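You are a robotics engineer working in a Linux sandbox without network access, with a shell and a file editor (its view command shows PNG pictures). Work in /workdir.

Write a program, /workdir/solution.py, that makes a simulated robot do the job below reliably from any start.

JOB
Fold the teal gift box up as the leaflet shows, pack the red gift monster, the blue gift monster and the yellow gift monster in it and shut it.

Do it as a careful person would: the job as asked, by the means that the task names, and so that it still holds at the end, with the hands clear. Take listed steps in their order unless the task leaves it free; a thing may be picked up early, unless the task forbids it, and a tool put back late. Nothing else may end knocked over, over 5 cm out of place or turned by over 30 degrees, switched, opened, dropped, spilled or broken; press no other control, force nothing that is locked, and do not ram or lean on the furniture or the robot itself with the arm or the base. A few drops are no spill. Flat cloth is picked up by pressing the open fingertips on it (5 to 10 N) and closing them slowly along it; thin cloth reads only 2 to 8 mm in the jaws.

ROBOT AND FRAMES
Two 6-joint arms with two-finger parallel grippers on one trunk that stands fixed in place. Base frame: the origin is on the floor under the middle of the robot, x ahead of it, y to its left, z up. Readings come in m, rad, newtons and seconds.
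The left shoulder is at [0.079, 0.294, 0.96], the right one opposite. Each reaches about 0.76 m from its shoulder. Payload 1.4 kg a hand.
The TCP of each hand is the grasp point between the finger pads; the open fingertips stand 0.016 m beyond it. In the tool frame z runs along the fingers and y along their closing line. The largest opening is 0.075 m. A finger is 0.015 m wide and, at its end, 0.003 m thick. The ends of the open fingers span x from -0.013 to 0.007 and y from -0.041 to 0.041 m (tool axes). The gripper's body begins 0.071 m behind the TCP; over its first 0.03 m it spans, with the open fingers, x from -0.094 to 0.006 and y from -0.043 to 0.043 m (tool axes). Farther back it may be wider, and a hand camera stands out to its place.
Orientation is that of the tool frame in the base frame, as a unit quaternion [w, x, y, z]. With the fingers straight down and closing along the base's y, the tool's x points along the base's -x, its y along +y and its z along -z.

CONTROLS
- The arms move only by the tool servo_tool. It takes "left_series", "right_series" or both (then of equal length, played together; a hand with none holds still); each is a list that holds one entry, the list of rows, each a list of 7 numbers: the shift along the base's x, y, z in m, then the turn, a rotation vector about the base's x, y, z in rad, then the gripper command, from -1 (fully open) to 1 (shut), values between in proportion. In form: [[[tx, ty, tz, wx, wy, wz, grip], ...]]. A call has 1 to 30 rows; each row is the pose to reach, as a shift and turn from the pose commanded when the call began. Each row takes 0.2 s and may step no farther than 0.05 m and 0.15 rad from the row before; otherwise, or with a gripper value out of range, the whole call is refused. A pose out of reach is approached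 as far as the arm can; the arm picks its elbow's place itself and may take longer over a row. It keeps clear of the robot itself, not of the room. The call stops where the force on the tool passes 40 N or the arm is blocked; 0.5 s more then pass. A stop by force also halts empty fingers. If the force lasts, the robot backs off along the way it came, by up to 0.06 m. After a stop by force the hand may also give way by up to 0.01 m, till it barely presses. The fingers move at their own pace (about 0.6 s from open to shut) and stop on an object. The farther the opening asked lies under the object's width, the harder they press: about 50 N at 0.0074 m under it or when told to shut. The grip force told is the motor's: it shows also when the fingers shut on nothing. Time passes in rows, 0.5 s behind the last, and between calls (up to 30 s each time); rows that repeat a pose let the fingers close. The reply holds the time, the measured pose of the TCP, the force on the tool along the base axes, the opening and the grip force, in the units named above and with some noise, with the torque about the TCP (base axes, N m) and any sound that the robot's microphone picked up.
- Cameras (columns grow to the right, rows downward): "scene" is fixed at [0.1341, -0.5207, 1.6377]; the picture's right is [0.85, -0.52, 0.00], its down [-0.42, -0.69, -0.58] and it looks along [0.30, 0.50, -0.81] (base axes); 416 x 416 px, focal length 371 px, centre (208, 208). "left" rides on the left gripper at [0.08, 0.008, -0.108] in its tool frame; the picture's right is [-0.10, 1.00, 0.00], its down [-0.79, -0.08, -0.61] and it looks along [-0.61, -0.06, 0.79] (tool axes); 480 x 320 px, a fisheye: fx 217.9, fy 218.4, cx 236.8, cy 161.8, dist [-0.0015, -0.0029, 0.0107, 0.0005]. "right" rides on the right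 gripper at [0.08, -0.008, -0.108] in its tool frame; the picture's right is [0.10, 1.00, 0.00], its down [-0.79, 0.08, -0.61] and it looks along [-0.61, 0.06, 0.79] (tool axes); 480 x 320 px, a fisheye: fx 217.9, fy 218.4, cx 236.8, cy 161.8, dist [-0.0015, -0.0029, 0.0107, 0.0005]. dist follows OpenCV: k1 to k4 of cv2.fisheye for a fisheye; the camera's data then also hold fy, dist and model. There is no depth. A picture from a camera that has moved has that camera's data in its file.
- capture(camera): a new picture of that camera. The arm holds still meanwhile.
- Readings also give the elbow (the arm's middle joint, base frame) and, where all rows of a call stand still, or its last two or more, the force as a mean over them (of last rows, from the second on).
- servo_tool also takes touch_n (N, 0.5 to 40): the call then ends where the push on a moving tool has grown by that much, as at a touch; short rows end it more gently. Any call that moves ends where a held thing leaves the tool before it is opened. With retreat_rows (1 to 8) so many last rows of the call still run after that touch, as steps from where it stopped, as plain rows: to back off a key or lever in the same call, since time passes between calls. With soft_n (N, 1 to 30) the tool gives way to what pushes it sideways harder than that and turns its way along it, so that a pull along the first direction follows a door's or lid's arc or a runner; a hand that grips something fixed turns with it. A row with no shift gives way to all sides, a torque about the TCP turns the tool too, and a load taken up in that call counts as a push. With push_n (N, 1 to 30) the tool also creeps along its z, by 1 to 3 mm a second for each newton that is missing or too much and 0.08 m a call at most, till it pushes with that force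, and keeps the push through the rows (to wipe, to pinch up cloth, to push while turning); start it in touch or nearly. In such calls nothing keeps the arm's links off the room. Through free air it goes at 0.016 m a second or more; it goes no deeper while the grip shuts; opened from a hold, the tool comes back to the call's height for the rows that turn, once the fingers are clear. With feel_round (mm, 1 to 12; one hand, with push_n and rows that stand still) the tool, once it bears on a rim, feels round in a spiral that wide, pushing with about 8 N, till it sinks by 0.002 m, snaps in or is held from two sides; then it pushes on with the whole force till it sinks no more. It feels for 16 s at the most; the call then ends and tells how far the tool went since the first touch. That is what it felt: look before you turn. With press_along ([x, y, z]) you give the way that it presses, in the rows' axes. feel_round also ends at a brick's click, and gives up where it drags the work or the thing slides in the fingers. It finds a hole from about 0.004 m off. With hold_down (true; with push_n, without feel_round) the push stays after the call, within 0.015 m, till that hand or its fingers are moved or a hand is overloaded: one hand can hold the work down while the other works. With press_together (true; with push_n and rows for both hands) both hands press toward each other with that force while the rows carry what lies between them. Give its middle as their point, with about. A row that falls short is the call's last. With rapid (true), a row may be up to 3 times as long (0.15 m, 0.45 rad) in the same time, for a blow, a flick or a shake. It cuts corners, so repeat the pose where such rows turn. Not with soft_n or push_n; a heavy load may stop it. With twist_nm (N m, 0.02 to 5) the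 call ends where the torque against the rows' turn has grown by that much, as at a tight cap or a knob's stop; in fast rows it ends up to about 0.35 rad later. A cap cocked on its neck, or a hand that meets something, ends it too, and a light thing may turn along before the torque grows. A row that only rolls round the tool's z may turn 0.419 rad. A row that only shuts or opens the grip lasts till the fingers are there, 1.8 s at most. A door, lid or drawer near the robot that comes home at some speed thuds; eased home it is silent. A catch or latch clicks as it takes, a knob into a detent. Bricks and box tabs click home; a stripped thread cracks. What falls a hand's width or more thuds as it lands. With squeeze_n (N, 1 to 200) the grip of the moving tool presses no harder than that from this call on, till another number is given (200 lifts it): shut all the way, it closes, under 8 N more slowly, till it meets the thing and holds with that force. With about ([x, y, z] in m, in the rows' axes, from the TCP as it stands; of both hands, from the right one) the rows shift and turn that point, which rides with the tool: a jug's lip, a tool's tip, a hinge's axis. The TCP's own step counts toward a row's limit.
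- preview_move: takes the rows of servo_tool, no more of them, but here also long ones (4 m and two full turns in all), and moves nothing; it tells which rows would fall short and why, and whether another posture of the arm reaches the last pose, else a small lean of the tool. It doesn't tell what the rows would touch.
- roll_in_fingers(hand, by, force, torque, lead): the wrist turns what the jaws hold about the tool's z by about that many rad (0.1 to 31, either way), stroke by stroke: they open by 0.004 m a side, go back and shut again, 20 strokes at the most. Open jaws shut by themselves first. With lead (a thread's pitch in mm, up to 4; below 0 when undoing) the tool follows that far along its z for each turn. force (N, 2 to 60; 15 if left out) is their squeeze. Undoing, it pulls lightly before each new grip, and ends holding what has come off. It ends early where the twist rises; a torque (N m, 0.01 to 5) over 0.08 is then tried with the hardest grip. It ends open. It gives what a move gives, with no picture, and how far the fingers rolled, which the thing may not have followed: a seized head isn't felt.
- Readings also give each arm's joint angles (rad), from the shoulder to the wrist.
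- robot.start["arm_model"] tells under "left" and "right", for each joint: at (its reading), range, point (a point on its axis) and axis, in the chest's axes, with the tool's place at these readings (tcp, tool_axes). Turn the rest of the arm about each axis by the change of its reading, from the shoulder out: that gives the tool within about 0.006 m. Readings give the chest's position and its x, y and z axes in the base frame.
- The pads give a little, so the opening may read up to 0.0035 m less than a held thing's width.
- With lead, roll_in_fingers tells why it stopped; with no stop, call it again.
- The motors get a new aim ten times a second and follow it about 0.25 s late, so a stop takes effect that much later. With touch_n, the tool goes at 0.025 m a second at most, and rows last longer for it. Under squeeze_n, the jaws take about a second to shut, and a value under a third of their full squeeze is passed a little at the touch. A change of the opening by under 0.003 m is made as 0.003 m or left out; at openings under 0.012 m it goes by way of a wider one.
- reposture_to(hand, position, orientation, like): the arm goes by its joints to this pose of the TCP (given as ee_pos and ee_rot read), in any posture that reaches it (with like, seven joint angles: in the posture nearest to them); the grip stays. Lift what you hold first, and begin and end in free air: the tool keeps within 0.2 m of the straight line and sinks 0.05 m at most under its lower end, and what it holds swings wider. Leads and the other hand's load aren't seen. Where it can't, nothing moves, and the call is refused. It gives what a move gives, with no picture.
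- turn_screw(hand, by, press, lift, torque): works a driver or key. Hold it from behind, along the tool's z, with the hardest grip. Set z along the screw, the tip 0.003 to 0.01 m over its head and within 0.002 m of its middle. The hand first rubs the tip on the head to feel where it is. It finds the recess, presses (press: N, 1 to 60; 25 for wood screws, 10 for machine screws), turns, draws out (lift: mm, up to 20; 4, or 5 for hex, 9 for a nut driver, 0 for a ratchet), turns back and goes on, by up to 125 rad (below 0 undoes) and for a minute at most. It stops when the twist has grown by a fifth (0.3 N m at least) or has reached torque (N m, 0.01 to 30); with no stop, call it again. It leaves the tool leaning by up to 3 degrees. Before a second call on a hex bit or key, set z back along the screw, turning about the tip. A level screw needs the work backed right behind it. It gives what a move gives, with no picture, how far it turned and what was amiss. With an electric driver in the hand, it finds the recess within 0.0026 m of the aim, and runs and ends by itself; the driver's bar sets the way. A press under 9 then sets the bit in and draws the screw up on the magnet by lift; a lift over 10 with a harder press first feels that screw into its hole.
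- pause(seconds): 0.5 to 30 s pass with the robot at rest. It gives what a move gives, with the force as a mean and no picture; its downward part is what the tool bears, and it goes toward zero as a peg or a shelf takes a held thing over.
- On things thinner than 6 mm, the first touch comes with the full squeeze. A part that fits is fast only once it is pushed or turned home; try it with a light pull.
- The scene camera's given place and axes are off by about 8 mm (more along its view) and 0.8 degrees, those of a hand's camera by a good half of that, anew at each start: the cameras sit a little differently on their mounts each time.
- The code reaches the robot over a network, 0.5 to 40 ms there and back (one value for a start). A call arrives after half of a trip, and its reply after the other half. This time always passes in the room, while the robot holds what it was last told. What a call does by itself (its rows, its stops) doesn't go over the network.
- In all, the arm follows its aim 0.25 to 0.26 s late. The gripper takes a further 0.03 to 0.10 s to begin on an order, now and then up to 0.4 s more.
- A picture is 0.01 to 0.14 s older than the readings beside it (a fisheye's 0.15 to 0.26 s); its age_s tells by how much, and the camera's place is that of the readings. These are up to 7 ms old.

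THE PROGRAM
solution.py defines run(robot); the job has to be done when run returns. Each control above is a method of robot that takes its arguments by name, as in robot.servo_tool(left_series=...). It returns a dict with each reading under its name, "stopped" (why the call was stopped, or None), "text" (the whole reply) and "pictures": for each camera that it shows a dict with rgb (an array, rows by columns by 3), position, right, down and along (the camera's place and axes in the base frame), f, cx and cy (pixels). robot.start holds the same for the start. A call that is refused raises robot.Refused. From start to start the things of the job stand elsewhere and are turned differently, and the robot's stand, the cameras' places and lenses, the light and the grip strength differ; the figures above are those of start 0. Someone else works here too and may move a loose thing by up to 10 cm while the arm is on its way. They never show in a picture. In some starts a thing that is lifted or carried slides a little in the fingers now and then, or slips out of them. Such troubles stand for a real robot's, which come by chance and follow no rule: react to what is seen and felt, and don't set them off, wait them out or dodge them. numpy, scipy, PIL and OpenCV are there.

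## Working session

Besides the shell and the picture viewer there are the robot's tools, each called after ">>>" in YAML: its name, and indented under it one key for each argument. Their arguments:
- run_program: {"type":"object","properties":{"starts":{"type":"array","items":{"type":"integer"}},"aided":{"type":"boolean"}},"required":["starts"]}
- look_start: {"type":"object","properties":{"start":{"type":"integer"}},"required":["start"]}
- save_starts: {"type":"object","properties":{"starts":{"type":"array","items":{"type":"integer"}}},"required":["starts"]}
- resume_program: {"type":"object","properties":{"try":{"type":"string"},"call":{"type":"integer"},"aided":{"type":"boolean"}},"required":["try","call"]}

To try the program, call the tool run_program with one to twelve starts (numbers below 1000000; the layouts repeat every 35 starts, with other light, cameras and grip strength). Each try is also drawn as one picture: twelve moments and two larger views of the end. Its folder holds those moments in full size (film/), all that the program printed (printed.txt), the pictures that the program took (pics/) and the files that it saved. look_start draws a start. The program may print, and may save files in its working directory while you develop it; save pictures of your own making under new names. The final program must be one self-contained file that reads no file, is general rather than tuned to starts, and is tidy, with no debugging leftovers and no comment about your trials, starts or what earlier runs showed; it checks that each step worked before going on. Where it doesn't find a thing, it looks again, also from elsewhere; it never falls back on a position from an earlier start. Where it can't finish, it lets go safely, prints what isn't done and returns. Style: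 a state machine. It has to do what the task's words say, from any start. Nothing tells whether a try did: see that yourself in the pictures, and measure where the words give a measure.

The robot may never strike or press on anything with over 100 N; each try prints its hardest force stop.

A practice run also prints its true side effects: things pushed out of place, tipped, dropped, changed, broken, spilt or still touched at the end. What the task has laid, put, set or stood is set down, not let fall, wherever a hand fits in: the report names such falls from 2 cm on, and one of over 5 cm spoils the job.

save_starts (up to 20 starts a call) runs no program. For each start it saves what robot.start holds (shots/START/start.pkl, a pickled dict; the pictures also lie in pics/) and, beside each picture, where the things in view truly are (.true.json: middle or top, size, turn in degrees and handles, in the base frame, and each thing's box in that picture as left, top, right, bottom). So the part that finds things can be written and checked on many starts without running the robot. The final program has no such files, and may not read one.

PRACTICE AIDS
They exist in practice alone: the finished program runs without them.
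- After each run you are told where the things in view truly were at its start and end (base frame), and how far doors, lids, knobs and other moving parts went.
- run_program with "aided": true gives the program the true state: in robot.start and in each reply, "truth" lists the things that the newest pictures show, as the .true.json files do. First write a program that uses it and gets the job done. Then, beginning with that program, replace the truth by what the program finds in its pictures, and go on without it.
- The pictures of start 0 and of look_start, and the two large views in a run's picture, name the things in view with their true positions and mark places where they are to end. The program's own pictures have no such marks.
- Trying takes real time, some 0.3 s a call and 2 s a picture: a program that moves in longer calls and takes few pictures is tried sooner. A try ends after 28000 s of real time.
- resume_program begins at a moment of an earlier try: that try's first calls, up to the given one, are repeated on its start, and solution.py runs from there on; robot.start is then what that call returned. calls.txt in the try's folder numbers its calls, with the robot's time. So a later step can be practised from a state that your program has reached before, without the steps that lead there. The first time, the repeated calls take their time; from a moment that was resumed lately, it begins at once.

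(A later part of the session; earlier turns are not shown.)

View /workdir/tmp/m0.png

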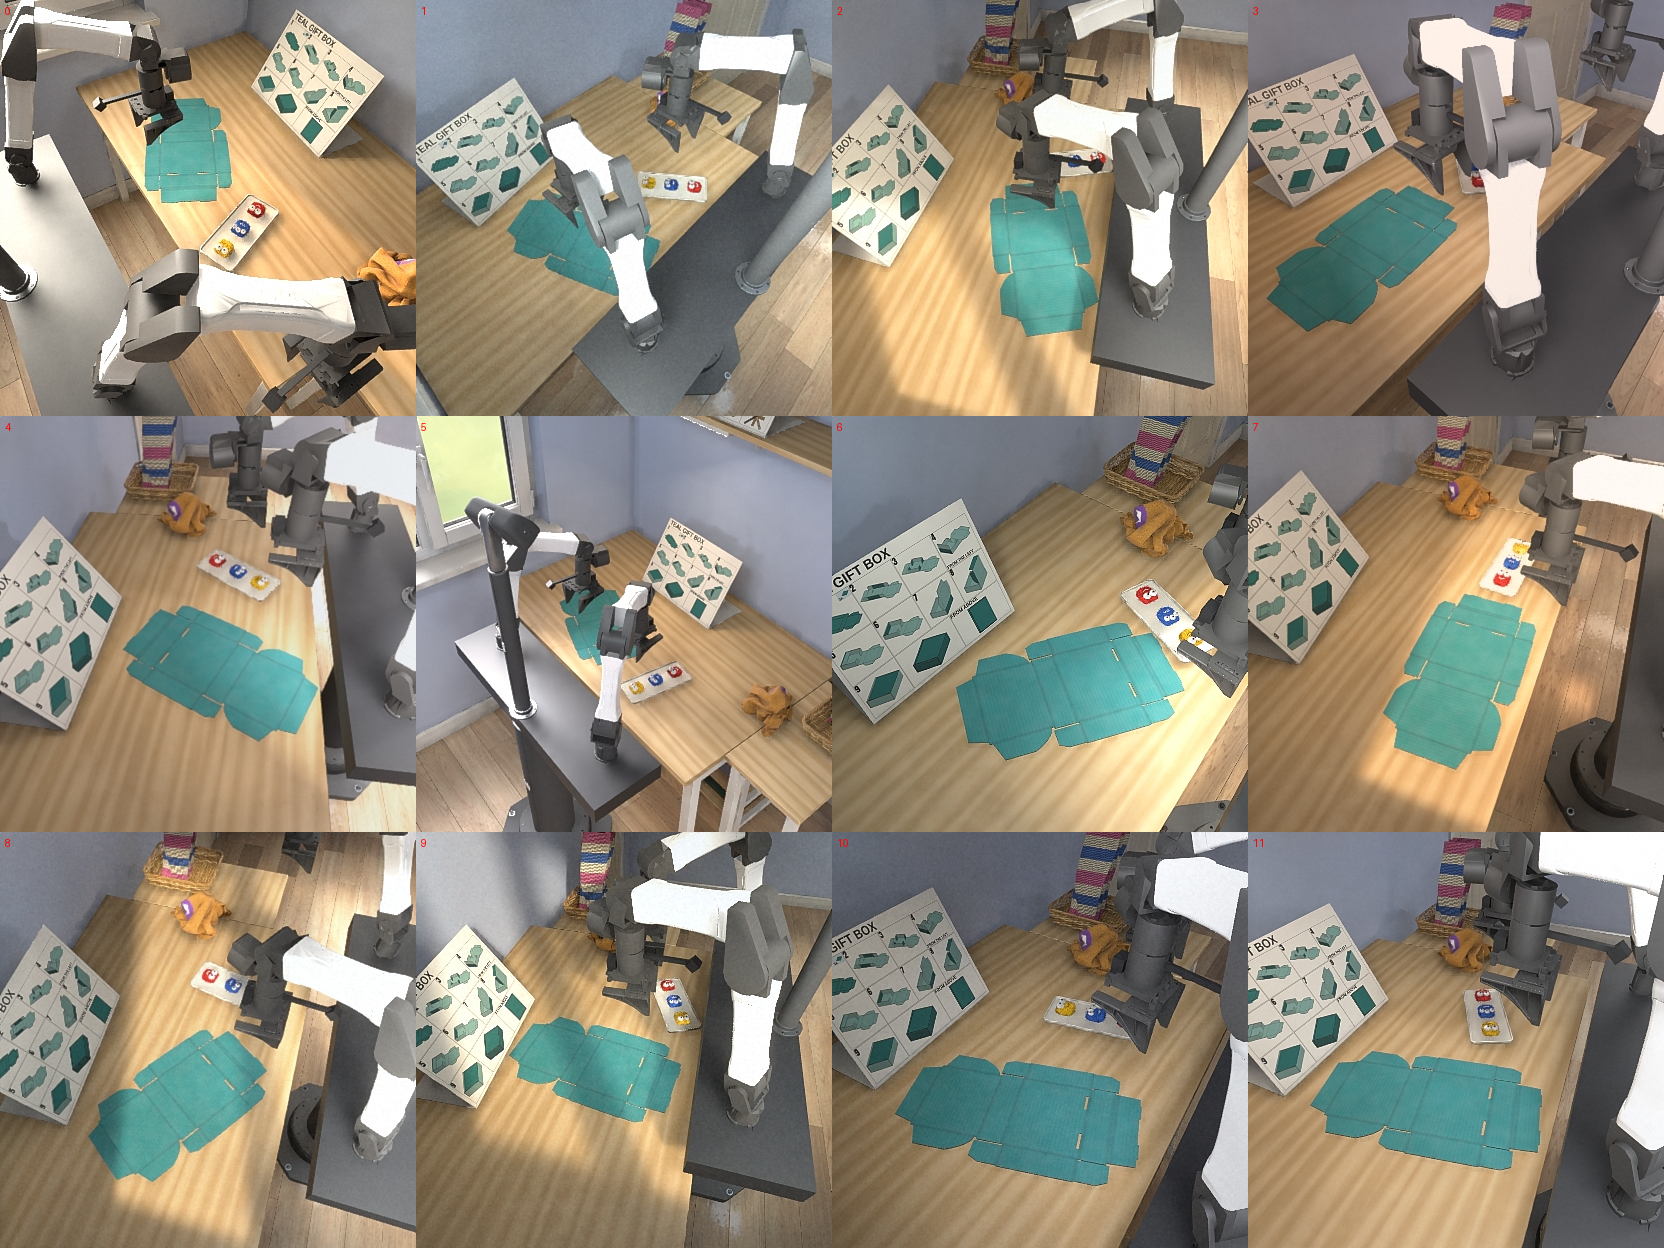

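View /workdir/tmp/m1.png

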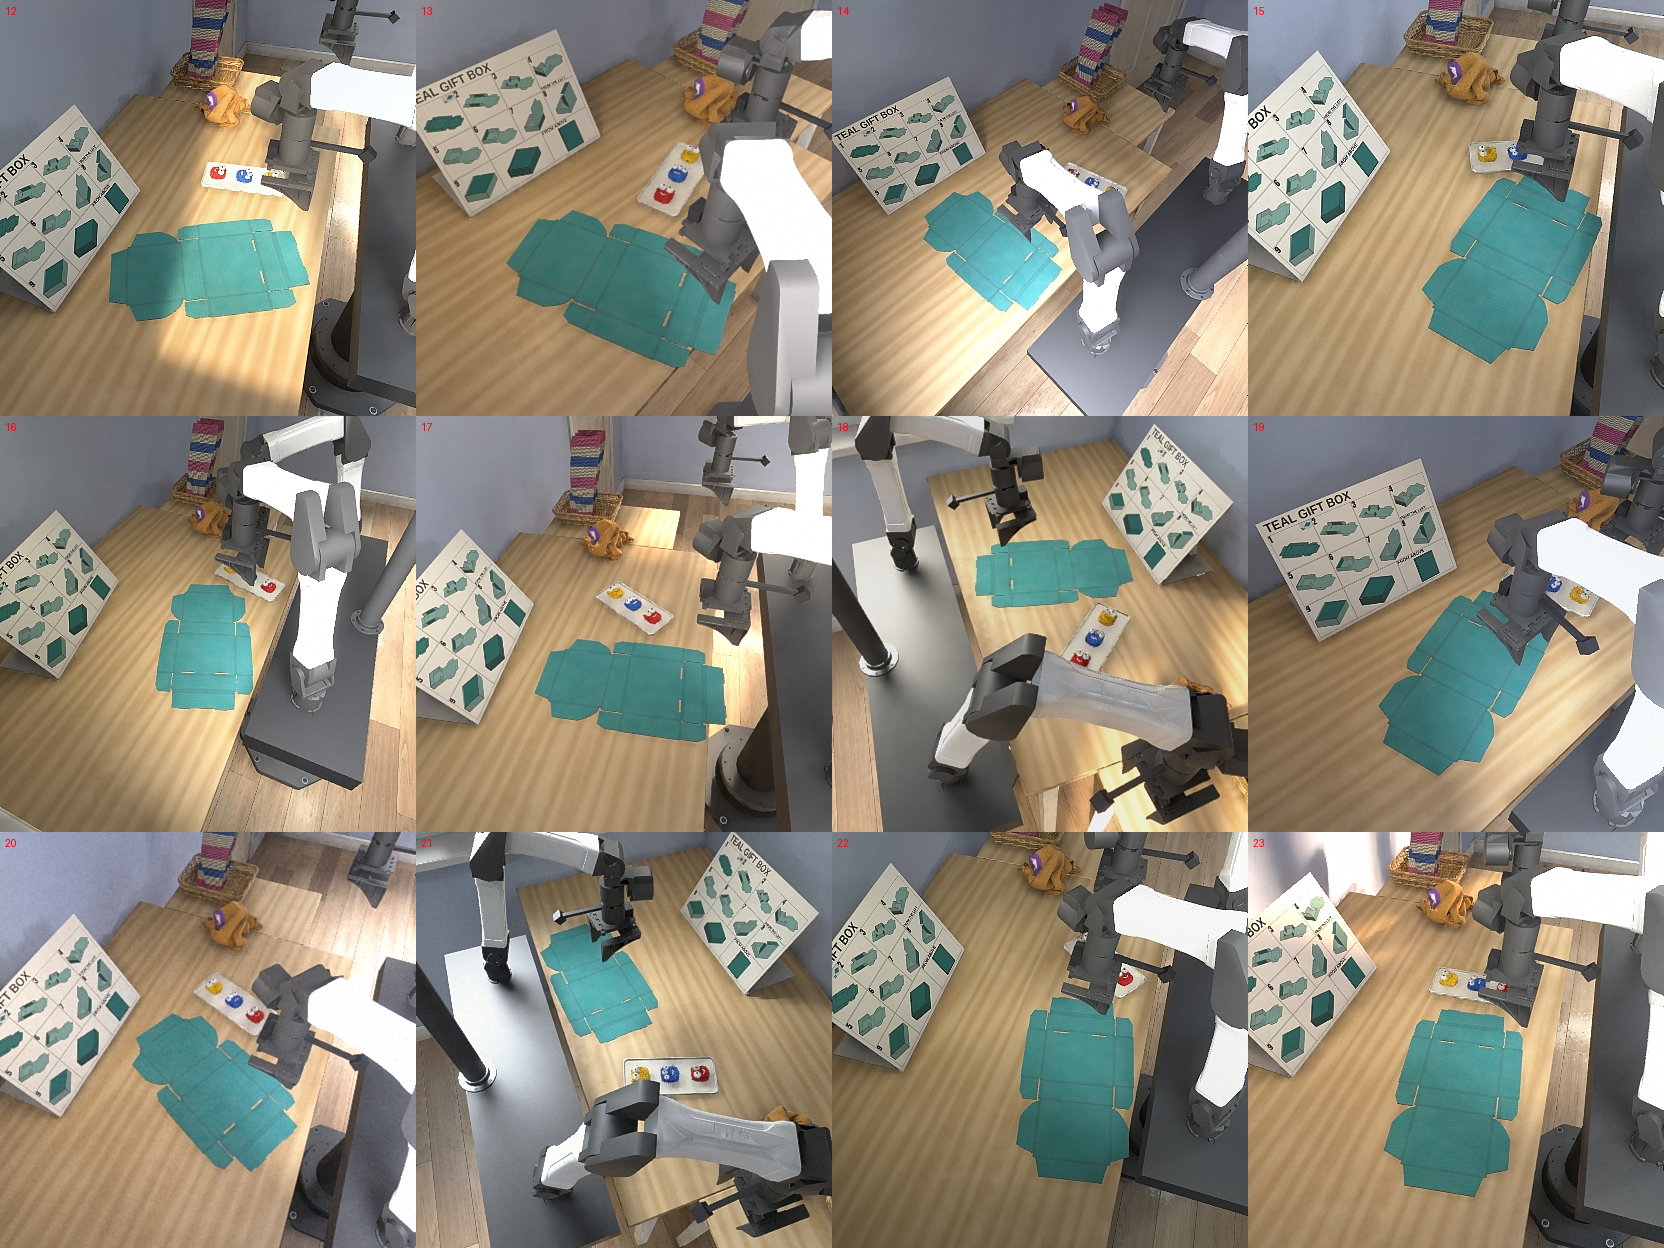

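View /workdir/tmp/m2.png

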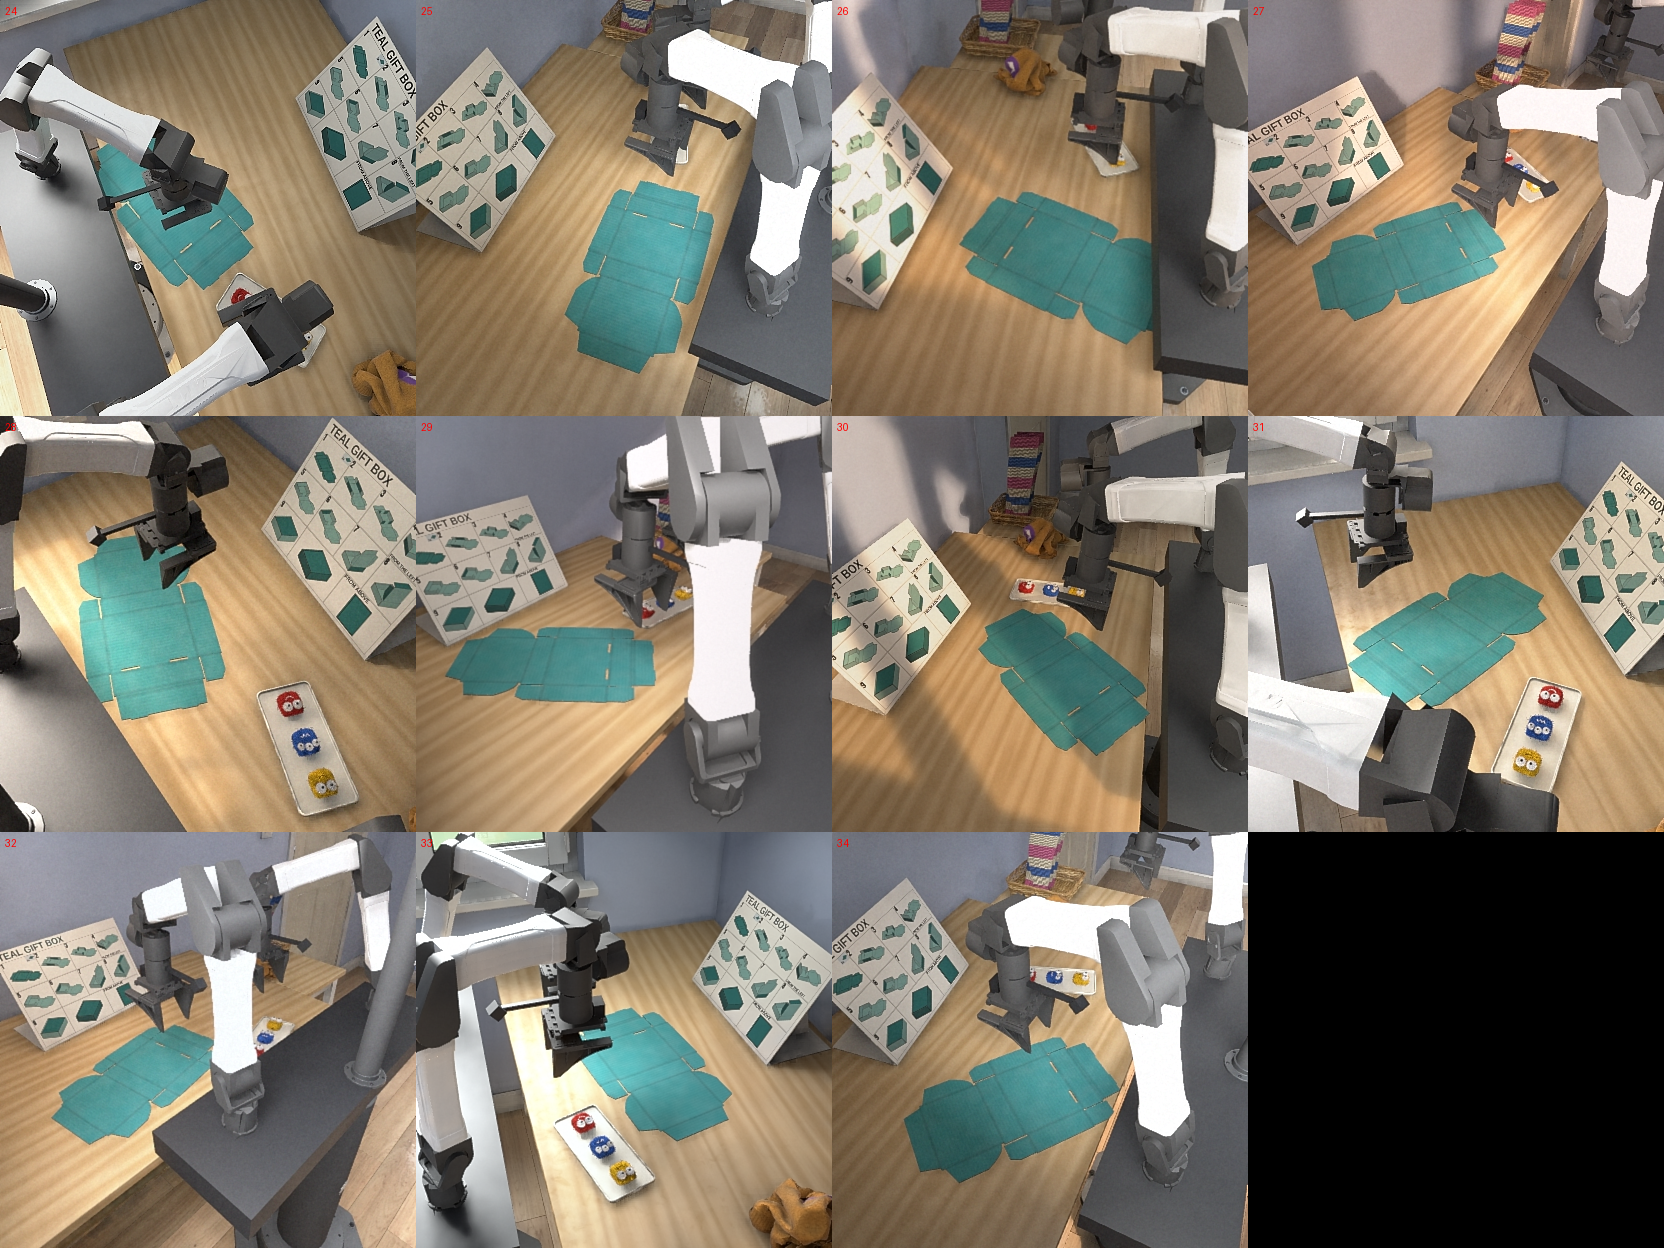

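```bash
cd /workdir; cat > dev.py <<'E'
import numpy as np, json, pickle, cv2
from scipy.spatial.transform import Rotation as Rot
np.set_printoptions(precision=4,suppress=True,linewidth=200)
def load_start(s): return pickle.load(open(f'/workdir/shots/{s}/start.pkl','rb'))
def truth(s):
    T={}
    for c in ['scene','left','right']:
        for t in json.load(open(f'/workdir/shots/{s}/pics/000_{c}.true.json'))['things']:
            T[t['name']+(str(t['centre']) if t['name']=='gift monster' else '')]=t
    return T
def loadpic(p):
    d=json.load(open(p.replace('.png','.json')))
    d={k:(np.array(v) if isinstance(v,list) else v) for k,v in d.items()}
    d['rgb']=cv2.imread(p)[...,::-1].copy()
    return d
def project(c,P):
    P=np.asarray(P,float)
    R=np.array([c['right'],c['down'],c['along']])
    q=(P-c['position'])@R.T
    if 'dist' not in c:
        return np.stack([c['cx']+c['f']*q[...,0]/q[...,2],c['cy']+c['f']*q[...,1]/q[...,2]],-1)
    r=np.hypot(q[...,0],q[...,1])+1e-12
    th=np.arctan2(r,q[...,2]); k=c['dist']
    td=th*(1+k[0]*th**2+k[1]*th**4+k[2]*th**6+k[3]*th**8)
    return np.stack([c['cx']+c['f']*td*q[...,0]/r,c['cy']+c['fy']*td*q[...,1]/r],-1)
def rays(c,uv):
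    uv=np.asarray(uv,float)
    R=np.array([c['right'],c['down'],c['along']])
    x=(uv[...,0]-c['cx'])/c['f']; y=(uv[...,1]-c['cy'])/c.get('fy',c['f'])
    if 'dist' not in c:
        d=np.stack([x,y,np.ones_like(x)],-1)
    else:
        td=np.hypot(x,y)+1e-12; th=td.copy(); k=c['dist']
        for _ in range(8):
            th=td/(1+k[0]*th**2+k[1]*th**4+k[2]*th**6+k[3]*th**8)
        d=np.stack([np.sin(th)*x/td,np.sin(th)*y/td,np.cos(th)],-1)
    d=d@R
    return d/np.linalg.norm(d,axis=-1,keepdims=True)
def onplane(c,uv,z):
    d=rays(c,uv); t=(z-c['position'][2])/d[...,2]
    return c['position']+d*t[...,None]
def ortho(c,x0,x1,y0,y1,z,res):
    xs=np.arange(x1,x0,-res); ys=np.arange(y1,y0,-res)
    P=np.stack([*np.meshgrid(xs,ys,indexing='ij'),np.full((len(xs),len(ys)),z)],-1)
    uv=project(c,P).astype(np.float32)
    return cv2.remap(c['rgb'],uv[...,0],uv[...,1],cv2.INTER_CUBIC)
def save(p,im): cv2.imwrite(p,np.ascontiguousarray(im[...,::-1]) if im.ndim==3 else im)
E
python3 - <<'E'
from dev import *
s=load_start(0); c=s['pictures']['scene']
print(onplane(c,np.array([[755,260],[960,470],[230,262],[740,95]])/3,0.74))
T=truth(0)
b=T['teal gift box']; a=np.radians(b['yaw']); R=Rot.from_euler('z',a).as_matrix(); o=np.array(b['centre'])
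for k,t in T.items():
    if 'pivot' in t: print(k,(np.array(t['centre'])-o)@R,(np.array(t['pivot'])-o)@R,np.array(t['axis'])@R,[(np.array(h)-o)@R for h in t.get('handles',[])])
ims=[]
for s in [0,6,10,17,18,26,33,4]:
    c=load_start(s)['pictures']['scene']
    im=ortho(c,0.0,1.0,-0.55,0.75,0.742,0.0025)
    im=im.copy()
    for x in np.arange(0.1,1.0,0.1): cv2.line(im,(0,int((1-x)/0.0025)),(8,int((1-x)/0.0025)),(255,0,0))
    cv2.line(im,(300,0),(300,400),(255,0,0))
    ims.append(im)
save('tmp/a.png',np.vstack([np.hstack(ims[:3]),np.hstack(ims[3:6]),np.hstack(ims[6:]+[ims[0]*0])]))
E
```

```text
[[0.9192 0.4427 0.74  ]
 [0.8963 0.0185 0.74  ]
 [0.3336 0.7937 0.74  ]
 [1.1327 0.7844 0.74  ]]
teal gift box left front ear [-0.1134 -0.0999  0.    ] [-0.1141 -0.0709  0.    ] [-0.9976  0.0019  0.    ] [array([-0.1034, -0.1229,  0.    ])]
teal gift box left side [-0.1132 -0.0002  0.    ] [-0.0895 -0.      0.    ] [0.0019 0.9976 0.    ] []
teal gift box front wall [-0.0007 -0.0989  0.    ] [ 0.0001 -0.0747  0.    ] [-0.9976  0.0019  0.    ] []
teal gift box wall top [-0.0004 -0.1271  0.    ] [-0.     -0.1235  0.    ] [-0.9976  0.0019  0.    ] []
teal gift box inner wall [-0.0006 -0.1544  0.    ] [ 0.0001 -0.1302  0.    ] [-0.9976  0.0019  0.    ] [array([-0.0002, -0.17  ,  0.    ])]
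teal gift box left back ear [-0.1134  0.0983  0.    ] [-0.1145  0.0705  0.    ] [ 0.9976 -0.0019  0.    ] [array([-0.1032,  0.1195,  0.    ])]
teal gift box back wall [-0.0002  0.0984  0.    ] [0.0004 0.0738 0.    ] [ 0.9976 -0.0019  0.    ] []
teal gift box right front ear [ 0.1135 -0.1005  0.    ] [ 0.1136 -0.071   0.    ] [-0.9976  0.0019  0.    ] [array([ 0.1096, -0.123 ,  0.    ])]
teal gift box right side [ 0.1136 -0.0007  0.    ] [ 0.0886 -0.0005  0.    ] [-0.0019 -0.9976  0.    ] []
teal gift box left lid wing [-0.1029  0.1956  0.    ] [-0.084  0.192  0.   ] [0.0019 0.9976 0.    ] [array([-0.1166,  0.2064,  0.    ])]
teal gift box right back ear [0.1134 0.0977 0.    ] [0.1146 0.07   0.    ] [ 0.9976 -0.0019  0.    ] [array([0.1093, 0.1182, 0.    ])]
```

View /workdir/tmp/a.png

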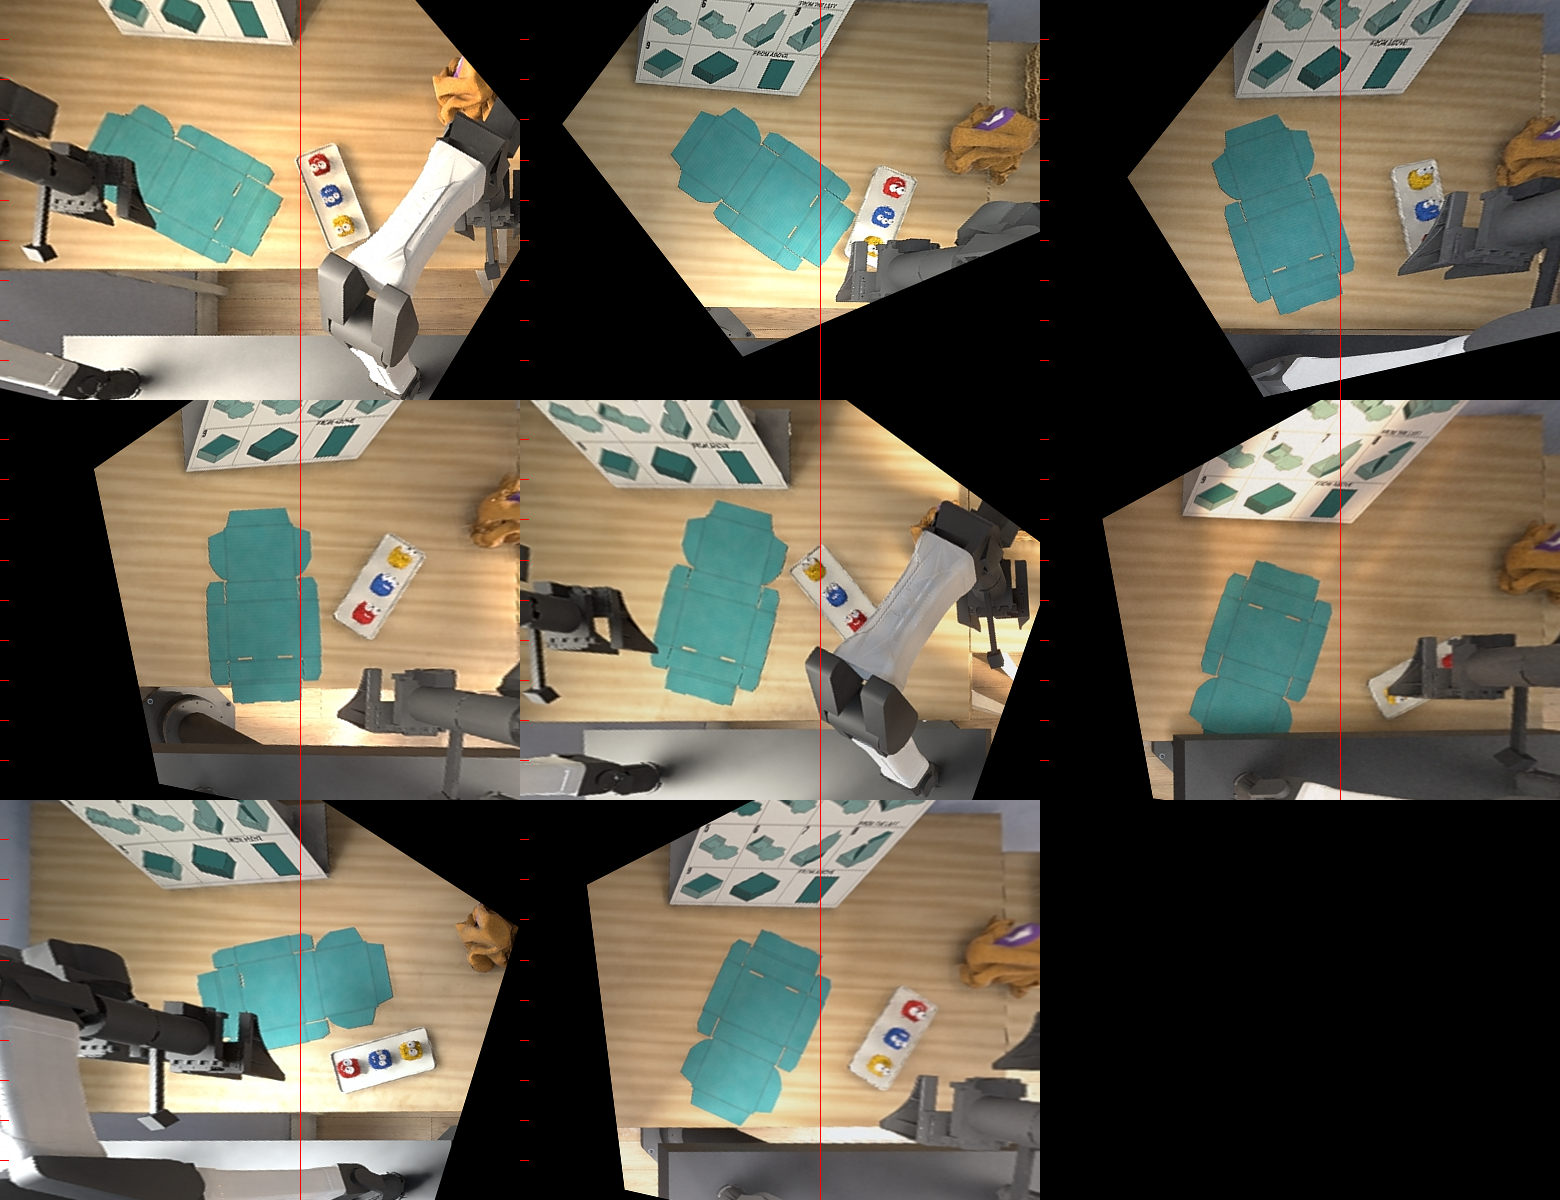

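```bash
cd /workdir; cat > solution.py <<'E'
import numpy as np
from scipy.spatial.transform import Rotation as Rot
np.set_printoptions(precision=4,suppress=True,linewidth=200)
def quat(q): return Rot.from_quat([q[1],q[2],q[3],q[0]])
DOWN=Rot.from_matrix(np.diag([-1.,1,-1]))
def run(robot):
    s=robot.start
    st={h:[np.array(s[h+'_ee_pos']),quat(s[h+'_ee_rot']),-1] for h in ('left','right')}
    def go(h,p,R,g=None,**kw):
        p0,R0,g0=st[h]; g=g0 if g is None else g
        d=np.array(p)-p0; w=(R*R0.inv()).as_rotvec()
        n=int(max(1,np.ceil(np.linalg.norm(d)/0.04),np.ceil(np.linalg.norm(w)/0.13)))
        rows=[[*(d*(i+1)/n),*(w*(i+1)/n),g] for i in range(n)]
        r=robot.servo_tool(**{h+'_series':[[[float(x) for x in q] for q in rows]]},**kw)
        st[h]=[np.array(p),R,g]
        print('GO',h,p,'->',r['text'],list(r['pictures']), list(r))
        return r
    for t in s.get('truth',[]): print(t)
    go('left',[0.40,0.2,0.90],Rot.from_euler('y',0.5)*DOWN)
    r=robot.capture(camera='left'); print(r['text'],list(r))
    go('left',[0.45,0.2,0.90],Rot.from_euler('y',0.0)*DOWN)
    robot.capture(camera='left')
    go('left',[0.60,0.2,1.0],Rot.from_euler('y',-0.75)*DOWN)
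    robot.capture(camera='left')
    for y in (0.28,0.15,0.02):
        for z,x in ((0.95,0.68),(0.85,0.62)):
            go('left',[x,y,z],Rot.from_euler('y',-0.75)*DOWN)
            robot.capture(camera='left')
    robot.capture(camera='scene')
    print(robot.preview_move(left_series=[[[0.5,0,0,0,0,0,-1]]])['text'])
E
```

```text
(no output)
```

>>> run_program:
  starts: [26]
  aided: true

```text
start 26: the program ran to its end; ended at 13 s after 20 calls; force stops 0; side effects: none; picture: runs/003_start26/film.png
truly, at the start (base frame, m): teal gift box middle [0.387, 0.177, 0.741], turned 72.0 degrees; gift monster middle [0.319, -0.275, 0.76], turned 27.0 degrees; teal gift box inside top [0.386, 0.177, 0.743], turned 72.0 degrees; gift monster middle [0.283, -0.203, 0.759], turned 27.0 degrees; gift monster middle [0.246, -0.132, 0.76], turned 27.0 degrees; teal gift box left back ear middle [0.258, 0.1, 0.741], turned to 0.0 degrees (shut 90.0, open 0.0); teal gift box left side middle [0.351, 0.069, 0.741], turned to 0.0 degrees (shut 90.0, open 0.0); gift tray middle [0.283, -0.204, 0.745], turned 27.0 degrees; teal gift box left lid wing middle [0.169, 0.141, 0.741], turned to 0.0 degrees (shut 90.0, open 0.0); teal gift box back wall middle [0.294, 0.208, 0.741], turned to -0.0 degrees (shut 90.0, open 0.0); teal gift box left front ear middle [0.446, 0.037, 0.741], turned to -0.0 degrees (shut 90.0, open 0.0); teal gift box lid middle [0.205, 0.238, 0.741], turned to -0.0 degrees (shut 90.0, open 0.0); teal gift box front wall middle [0.481, 0.145, 0.741], turned to -0.0 degrees (shut 90.0, open 0.0); teal gift box wall top middle [0.507, 0.137, 0.741], turned to -0.0 degrees (shut 90.0, open 0.0); teal gift box lid flap middle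 [0.121, 0.266, 0.741], turned to -0.0 degrees (shut 90.0, open 0.0); teal gift box right back ear middle [0.33, 0.315, 0.741], turned to 0.0 degrees (shut 90.0, open 0.0)
truly, at the end (base frame, m): teal gift box middle [0.387, 0.177, 0.741], turned 72.0 degrees; gift monster middle [0.319, -0.275, 0.76], turned 27.0 degrees; teal gift box inside top [0.386, 0.177, 0.743], turned 72.0 degrees; gift monster middle [0.283, -0.203, 0.759], turned 27.0 degrees; gift monster middle [0.246, -0.132, 0.76], turned 27.0 degrees; teal gift box left front ear middle [0.446, 0.037, 0.741], turned to -0.0 degrees (shut 90.0, open 0.0); teal gift box inner wall middle [0.533, 0.128, 0.741], turned to -0.0 degrees (shut 90.0, open 0.0); teal gift box wall top middle [0.507, 0.137, 0.741], turned to -0.0 degrees (shut 90.0, open 0.0); teal gift box front wall middle [0.481, 0.145, 0.741], turned to -0.0 degrees (shut 90.0, open 0.0); teal gift box left side middle [0.351, 0.069, 0.741], turned to 0.0 degrees (shut 90.0, open 0.0); gift tray middle [0.283, -0.204, 0.745], turned 27.0 degrees; gift box leaflet middle [0.777, 0.17, 0.873], turned -93.0 degrees; teal gift box right front ear middle [0.518, 0.253, 0.741], turned to -0.0 degrees (shut 90.0, open 0.0); teal gift box right side middle [0.423, 0.284, 0.741], turned to -0.0 degrees (shut 90.0, open 0.0); teal gift box left back ear middle [0.258, 0.1, 0.741], turned to 0.0 degrees (shut 90.0, open 0.0); teal gift box back wall middle [0.294, 0.208, 0.741], turned to -0.0 degrees (shut 90.0, open 0.0)
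truly, parts that move: teal gift box left back ear turns from 90 (shut) to 0 (open) degrees: 0 at the start, 0 to 0 on the way, 0 at the end; teal gift box left side turns from 90 (shut) to 0 (open) degrees: 0 at the start, 0 to 0 on the way, 0 at the end; teal gift box left lid wing turns from 90 (shut) to 0 (open) degrees: 0 at the start, 0 to 0 on the way, 0 at the end; teal gift box back wall turns from 90 (shut) to 0 (open) degrees: -0 at the start, -0 to -0 on the way, -0 at the end; teal gift box left front ear turns from 90 (shut) to 0 (open) degrees: -0 at the start, -0 to -0 on the way, -0 at the end; teal gift box lid turns from 90 (shut) to 0 (open) degrees: -0 at the start, -0 to -0 on the way, -0 at the end; teal gift box front wall turns from 90 (shut) to 0 (open) degrees: -0 at the start, -0 to -0 on the way, -0 at the end; teal gift box wall top turns from 90 (shut) to 0 (open) degrees: -0 at the start, -0 to -0 on the way, -0 at the end
eft_elbow: [0.2761, 0.156, 1.0709]
left hand out of reach, approached as far as the arm can: row 5 (row 5: the arm is stretched; short by 0.023 m and 0.0 rad)
right_ee_pos: [0.2998, -0.147, 0.9775]
right_ee_rot: [0.002, -0.004, 1.0, 0.01]
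right_wrist_force: [-0.6, 0.9, 0.1]
right_wrist_torque: [0.01, -0.01, 0.01]
right_opening: 0.075
right_finger_force: 0.1
right_joint angles: [0.487, 0.182, 0.0, 1.635, 1.312, 1.555, 0.478]
right_elbow: [0.12, -0.268, 1.22]
left joints allow a turn about the tool's z of: [0.0, -1.571]
chest position: [0.0001, 0.0001, 0.96]
chest axes: [[1.0, 0.0, 0.0], [0.0, 1.0, 0.0], [0.0, 0.0, 1.0]] [] ['stopped', 'text', 'time', 'left_ee_pos', 'left_ee_rot', 'left_wrist_force', 'left_wrist_torque', 'left_opening', 'left_finger_force', 'left_joint angles', 'left_elbow', 'left hand out of reach, approached as far as the arm can', 'right_ee_pos', 'right_ee_rot', 'right_wrist_force', 'right_wrist_torque', 'right_opening', 'right_finger_force', 'right_joint angles', 'right_elbow', "left joints allow a turn about the tool's z of", 'chest position', 'chest axes', 'truth', 'pictures']
GO left [0.62, 0.02, 0.85] -> time: 13.0
left_ee_pos: [0.5569, -0.0053, 0.8224]
left_ee_rot: [0.4, 0.026, 0.916, 0.017]
left_wrist_force: [2.7, -2.1, -0.8]
left_wrist_torque: [-0.01, 0.0, -0.06]
left_opening: 0.075
left_finger_force: 0.0
left_joint angles: [0.653, 0.913, 0.0, 1.295, 0.229, 2.042, 0.421]
left_elbow: [0.2421, 0.161, 1.1219]
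right_ee_pos: [0.2998, -0.147, 0.9775]
right_ee_rot: [0.002, -0.004, 1.0, 0.01]
right_wrist_force: [0.2, 0.4, -0.1]
right_wrist_torque: [-0.02, -0.01, -0.01]
right_opening: 0.075
right_finger_force: 0.1
right_joint angles: [0.487, 0.182, 0.0, 1.635, 1.312, 1.555, 0.478]
right_elbow: [0.12, -0.268, 1.22]
left joints allow a turn about the tool's z of: [2.443, -1.571]
chest position: [0.0001, 0.0001, 0.96]
chest axes: [[1.0, 0.0, 0.0], [0.0, 1.0, 0.0], [0.0, 0.0, 1.0]] [] ['stopped', 'text', 'time', 'left_ee_pos', 'left_ee_rot', 'left_wrist_force', 'left_wrist_torque', 'left_opening', 'left_finger_force', 'left_joint angles', 'left_elbow', 'right_ee_pos', 'right_ee_rot', 'right_wrist_force', 'right_wrist_torque', 'right_opening', 'right_finger_force', 'right_joint angles', 'right_elbow', "left joints allow a turn about the tool's z of", 'chest position', 'chest axes', 'truth', 'pictures']
left hand would fall short: row 1 (row 1: the arm is stretched; short by 0.409 m and 0.0 rad; no clear posture reaches the last pose from here)
```

```bash
cd /workdir; ls runs/003_start26 runs/003_start26/*/; cat runs/003_start26/calls.txt | cut -c1-200; grep -E "^GO|^left_ee|out of reach|^left_joint|left_wrist_force" runs/003_start26/printed.txt | cut -c1-160; head -c 6000 runs/003_start26/printed.txt
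```

```text
runs/003_start26:
calls.txt
film
film.png
pics
printed.txt
solution.py

runs/003_start26/film/:
00_0s.png
01_0s.png
02_6s.png
03_6s.png
04_6s.png
05_12s.png
06_12s.png
07_13s.png
08_13s.png
09_13s.png
10_13s.png
11_13s.png

runs/003_start26/pics/:
000_left.json
000_left.png
000_right.json
000_right.png
000_scene.json
000_scene.png
002_left.json
002_left.png
004_left.json
004_left.png
006_left.json
006_left.png
009_left.json
009_left.png
011_left.json
011_left.png
013_left.json
013_left.png
015_left.json
015_left.png
018_left.json
018_left.png
020_left.json
020_left.png
021_scene.json
021_scene.png
1 1.6 s servo_tool
2 1.6 s capture
3 3.0 s servo_tool
4 3.0 s capture
5 4.7 s servo_tool
6 4.8 s capture
7 6.1 s servo_tool
8 6.2 s capture
9 7.3 s servo_tool
10 7.3 s capture
11 8.9 s servo_tool
12 8.9 s capture
13 10.1 s servo_tool
14 10.1 s capture
15 11.7 s servo_tool
16 11.7 s capture
17 13.0 s servo_tool
18 13.0 s capture
19 13.1 s capture
20 13.1 s preview_move
GO left [0.4, 0.2, 0.9] -> time: 1.6
left_ee_pos: [0.3599, 0.15, 0.9166]
left_ee_rot: [-0.154, -0.005, 0.988, 0.003]
left_wrist_force: [-4.1, 0.9, -1.3]
left_joint angles: [0.365, 0.702, 0.0, 1.223, 1.506, 1.466, 0.361]
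left hand out of reach, approached as far as the arm can: row 5 (row 5: joint 4 at its end (1 is at the shoulder); short by 0.033 m and 0.087 rad)
chest axes: [[1.0, 0.0, 0.0], [0.0, 1.0, 0.0], [0.0, 0.0, 1.0]] [] ['stopped', 'text', 'time', 'left_ee_pos', 'left_ee_rot', 'left_wrist_force', 'left_wrist_tor
GO left [0.45, 0.2, 0.9] -> time: 3.0
left_ee_pos: [0.3996, 0.1524, 0.9099]
left_ee_rot: [0.048, 0.006, 0.999, -0.006]
left_wrist_force: [3.9, 0.1, 0.6]
left_joint angles: [0.379, 0.471, 0.0, 1.506, 1.07, 1.593, 0.367]
chest axes: [[1.0, 0.0, 0.0], [0.0, 1.0, 0.0], [0.0, 0.0, 1.0]] [] ['stopped', 'text', 'time', 'left_ee_pos', 'left_ee_rot', 'left_wrist_force', 'left_wrist_tor
GO left [0.6, 0.2, 1.0] -> time: 4.7
left_ee_pos: [0.5458, 0.1441, 0.9854]
left_ee_rot: [0.396, 0.01, 0.918, -0.005]
left_wrist_force: [-0.1, -0.4, -1.2]
left_joint angles: [0.37, 0.389, 0.0, 1.503, 0.468, 1.82, 0.244]
chest axes: [[1.0, 0.0, 0.0], [0.0, 1.0, 0.0], [0.0, 0.0, 1.0]] [] ['stopped', 'text', 'time', 'left_ee_pos', 'left_ee_rot', 'left_wrist_force', 'left_wrist_tor
GO left [0.68, 0.28, 0.95] -> time: 6.1
left_ee_pos: [0.6241, 0.2344, 0.9645]
left_ee_rot: [0.427, -0.009, 0.904, 0.006]
left_wrist_force: [-4.3, 0.4, -1.2]
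left_joint angles: [0.145, 0.567, 0.0, 1.368, 0.333, 1.702, 0.103]
chest axes: [[1.0, 0.0, 0.0], [0.0, 1.0, 0.0], [0.0, 0.0, 1.0]] [] ['stopped', 'text', 'time', 'left_ee_pos', 'left_ee_rot', 'left_wrist_force', 'left_wrist_tor
GO left [0.62, 0.28, 0.85] -> time: 7.3
left_ee_pos: [0.5653, 0.2378, 0.84]
left_ee_rot: [0.396, 0.0, 0.918, 0.007]
left_wrist_force: [2.8, -0.2, -1.4]
left_joint angles: [0.155, 0.562, 0.0, 1.869, -0.098, 1.696, 0.101]
chest axes: [[1.0, 0.0, 0.0], [0.0, 1.0, 0.0], [0.0, 0.0, 1.0]] [] ['stopped', 'text', 'time', 'left_ee_pos', 'left_ee_rot', 'left_wrist_force', 'left_wrist_tor
GO left [0.68, 0.15, 0.95] -> time: 8.9
left_ee_pos: [0.6443, 0.0939, 0.9872]
left_ee_rot: [0.468, 0.01, 0.883, -0.025]
left_wrist_force: [-3.9, 1.5, -0.5]
left_joint angles: [0.396, 0.744, 0.0, 1.044, 0.407, 1.845, 0.232]
chest axes: [[1.0, 0.0, 0.0], [0.0, 1.0, 0.0], [0.0, 0.0, 1.0]] [] ['stopped', 'text', 'time', 'left_ee_pos', 'left_ee_rot', 'left_wrist_force', 'left_wrist_tor
GO left [0.62, 0.15, 0.85] -> time: 10.1
left_ee_pos: [0.5657, 0.1055, 0.8373]
left_ee_rot: [0.397, 0.02, 0.917, 0.008]
left_wrist_force: [3.5, -0.7, -2.1]
left_joint angles: [0.442, 0.695, 0.0, 1.641, 0.04, 1.888, 0.271]
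chest axes: [[1.0, 0.0, 0.0], [0.0, 1.0, 0.0], [0.0, 0.0, 1.0]] [] ['stopped', 'text', 'time', 'left_ee_pos', 'left_ee_rot', 'left_wrist_force', 'left_wrist_tor
GO left [0.68, 0.02, 0.95] -> time: 11.7
left_ee_pos: [0.632, -0.0165, 0.9756]
left_ee_rot: [0.46, 0.005, 0.888, -0.024]
left_wrist_force: [-2.8, 2.1, 0.1]
left_joint angles: [0.588, 1.136, 0.0, 0.34, 0.778, 1.997, 0.374]
left hand out of reach, approached as far as the arm can: row 5 (row 5: the arm is stretched; short by 0.023 m and 0.0 rad)
chest axes: [[1.0, 0.0, 0.0], [0.0, 1.0, 0.0], [0.0, 0.0, 1.0]] [] ['stopped', 'text', 'time', 'left_ee_pos', 'left_ee_rot', 'left_wrist_force', 'left_wrist_tor
GO left [0.62, 0.02, 0.85] -> time: 13.0
left_ee_pos: [0.5569, -0.0053, 0.8224]
left_ee_rot: [0.4, 0.026, 0.916, 0.017]
left_wrist_force: [2.7, -2.1, -0.8]
left_joint angles: [0.653, 0.913, 0.0, 1.295, 0.229, 2.042, 0.421]
chest axes: [[1.0, 0.0, 0.0], [0.0, 1.0, 0.0], [0.0, 0.0, 1.0]] [] ['stopped', 'text', 'time', 'left_ee_pos', 'left_ee_rot', 'left_wrist_force', 'left_wrist_tor
{'name': 'teal gift box', 'centre': [0.387, 0.177, 0.741], 'size': [0.178, 0.148, 0.003], 'yaw': 72.0, 'tilt': 0, 'foot_top_z': [0.74, 0.743]}
{'name': 'gift monster', 'centre': [0.319, -0.275, 0.76], 'size': [0.045, 0.048, 0.033], 'yaw': 27.0, 'tilt': 2, 'foot_top_z': [0.743, 0.778]}
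{'name': 'teal gift box inside', 'top': [0.386, 0.177, 0.743], 'size': [0.151, 0.111], 'yaw': 72.0}
{'name': 'gift monster', 'centre': [0.283, -0.203, 0.759], 'size': [0.045, 0.048, 0.03], 'yaw': 27.0, 'tilt': 3, 'foot_top_z': [0.743, 0.775]}
{'name': 'gift monster', 'centre': [0.246, -0.132, 0.76], 'size': [0.046, 0.048, 0.033], 'yaw': 27.0, 'tilt': 3, 'foot_top_z': [0.742, 0.778]}
{'name': 'teal gift box left back ear', 'centre': [0.258, 0.1, 0.741], 'handles': [[0.241, 0.116, 0.741]], 'moves': 'turns', 'axis': [0.32, 0.95, 0.0], 'pivot': [0.284, 0.091, 0.741], 'now': 0.0, 'shut_open': [90.0, 0.0]}
{'name': 'teal gift box left side', 'centre': [0.351, 0.069, 0.741], 'moves': 'turns', 'axis': [-0.95, 0.32, 0.0], 'pivot': [0.359, 0.092, 0.741], 'now': 0.0, 'shut_open': [90.0, 0.0]}
{'name': 'gift tray', 'centre': [0.283, -0.204, 0.745], 'size': [0.11, 0.25, 0.01], 'yaw': 27.0, 'tilt': 0, 'foot_top_z': [0.74, 0.75]}
{'name': 'teal gift box left lid wing', 'centre': [0.169, 0.141, 0.741], 'handles': [[0.154, 0.131, 0.741]], 'moves': 'turns', 'axis': [-0.95, 0.32, 0.0], 'pivot': [0.178, 0.157, 0.741], 'now': 0.0, 'shut_open': [90.0, 0.0]}
{'name': 'teal gift box back wall', 'centre': [0.294, 0.208, 0.741], 'moves': 'turns', 'axis': [0.32, 0.95, 0.0], 'pivot': [0.317, 0.2, 0.741], 'now': -0.0, 'shut_open': [90.0, 0.0]}
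{'name': 'teal gift box left front ear', 'centre': [0.446, 0.037, 0.741], 'handles': [[0.471, 0.039, 0.741]], 'moves': 'turns', 'axis': [-0.32, -0.95, 0.0], 'pivot': [0.418, 0.046, 0.741], 'now': -0.0, 'shut_open': [90.0, 0.0]}
{'name': 'teal gift box lid', 'centre': [0.205, 0.238, 0.741], 'moves': 'turns', 'axis': [0.32, 0.95, 0.0], 'pivot': [0.271, 0.216, 0.741], 'now': -0.0, 'shut_open': [90.0, 0.0]}
{'name': 'teal gift box front wall', 'centre': [0.481, 0.145, 0.741], 'moves': 'turns', 'axis': [-0.32, -0.95, 0.0], 'pivot': [0.458, 0.153, 0.741], 'now': -0.0, 'shut_open': [90.0, 0.0]}
{'name': 'teal gift box wall top', 'centre': [0.507, 0.137, 0.741], 'moves': 'turns', 'axis': [-0.32, -0.95, 0.0], 'pivot': [0.504, 0.138, 0.741], 'now': -0.0, 'shut_open': [90.0, 0.0]}
{'name': 'teal gift box lid flap', 'centre': [0.121, 0.266, 0.741], 'handles': [[0.108, 0.27, 0.741]], 'moves': 'turns', 'axis': [0.32, 0.95, 0.0], 'pivot': [0.14, 0.259, 0.741], 'now': -0.0, 'shut_open': [90.0, 0.0]}
{'name': 'teal gift box right back ear', 'centre': [0.33, 0.315, 0.741], 'handles': [[0.309, 0.318, 0.741]], 'moves': 'turns', 'axis': [0.32, 0.95, 0.0], 'pivot': [0.356, 0.307, 0.741], 'now': 0.0, 'shut_open': [90.0, 0.0]}
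GO left [0.4, 0.2, 0.9] -> time: 1.6
left_ee_pos: [0.3599, 0.15, 0.9166]
left_ee_rot: [-0.154, -0.005, 0.988, 0.003]
left_wrist_force: [-4.1, 0.9, -1.3]
left_wrist_torque: [0.07, -0.07, 0.01]
left_opening: 0.075
left_finger_force: 0.0
left_joint angles: [0.365, 0.702, 0.0, 1.223, 1.506, 1.466, 0.361]
left_elbow: [0.2379, 0.2321, 1.1621]
left hand out of reach, approached as far as the arm can: row 5 (row 5: joint 4 at its end (1 is at the shoulder); short by 0.033 m and 0.087 rad)
right_ee_pos: [0.2999, -0.147, 0.9775]
right_ee_rot: [0.002, -0.004, 1.0, 0.01]
right_wrist_force: [-0.5, -0.5, 0.3]
right_wrist_torque: [-0.02, -0.04, 0.01]
right_opening: 0.075
right_finger_force: 0.0
right_joint angles: [0.487, 0.182, 0.0, 1.635, 1.312, 1.555, 0.478]
right_elbow: [0.12, -0.268, 1.22]
left joints allow a turn about the tool's z of: [2.443, -1.745]
chest position: [0.0001, 0.0001, 0.96]
chest axes: [[1.0, 0.0, 0.0], [0.0, 1.0, 0.0], [0.0, 0.0, 1.0]] [] ['stopped', 'text', 'time', 'left_ee_pos', 'left_ee_rot', 'left_wrist_force', 'left_wrist_torque', 'left_opening', 'left_finger_force', 'left_joint angles', 'left_elbow', 'left hand out of reach, approached as far as the arm can', 'right_ee_pos', 'right_ee_rot', 'right_wrist_force', 'right_wrist_torque', 'right_opening', 'right_finger_force', 'right_joint angles', 'right_elbow', "left joints allow a turn about the tool's z of", 'chest position', 'chest axes', 'truth', 'pictures']
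taken ['stopped', 'text', 'taken', 'truth', 'pictures']
GO left [0.45, 0.2, 0.9] -> time: 3.0
left_ee_pos: [0.3996, 0.1524, 0.9099]
left_ee_rot: [0.048, 0.006, 0.999, -0.006]
left_wrist_force: [3.9, 0.1, 0.6]
left_wrist_torque: [0.01, 0.07, -0.08]
left_opening: 0.075
left_finger_force: 0.0
left_joint angles: [0.379, 0.471, 0.0, 1.506, 1.07, 1.593, 0.367]
left_elbow: [0.1902, 0.2481, 1.1949]
right_ee_pos: [0.2999, -0.147, 0.9775]
right_ee_rot: [0.002, -0.004, 1.0, 0.01]
right_wrist_force: [-0.8, 0.2, -0.2]
right_wrist_torque: [0.02, 0.03, 0.01]
right_opening: 0.075
right_finger_force: 0.1
right_joint angles: [0.487, 0.182, 0.0, 1.635, 1.312, 1.555, 0.478]
right_elbow: [0.12, -0.268, 1.22]
left joints allow a turn about the tool's z of: [2.443, -1.745]
chest position: [0.0001, 0.0001, 0.96]
chest axes: [[1.0, 0.0, 0.0], [0.0, 1.0, 0.0], [0.0, 0.0, 1.0]] [] ['stopped', 'text', 'time', 'left_ee_pos', 'left_ee_rot', 'left_wrist_force', 'left_wrist_torque', 'left_opening', 'left_finger_force', 'left_joint angles', 'left_elbow', 'right_ee_pos', 'right_ee_rot', 'right_wrist_force', 'right_wrist_torque', 'right_opening', 'right_finger_force', 'right_joint angles', 'right_elbow', "left joints allow a turn about the tool's z of", 'chest position', 'chest axes', 'truth', 'pictures']
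GO left [0.6, 0.2, 1.0] -> time: 4.7
left_ee_pos: [0.5458, 0.1441, 0.9854]
left_ee_rot: [0.396, 0.01, 0.918, -0.005]
left_wrist_force: [-0.1, -0.4, -1.2]
left_wrist_torque: [0.0, 0.08, 0.04]
left_opening: 0.075
left_finger_force: 0.0
left_joint angles: [0.37, 0.389, 0.0, 1.503, 0.468, 1.82, 0.244]
left_elbow: [0.1721, 0.2561, 1.204]
right_ee_pos: [0.2999, -0.147, 0.9775]
right_ee_rot: [0.002, -0.004, 1.0, 0.01]
r
```

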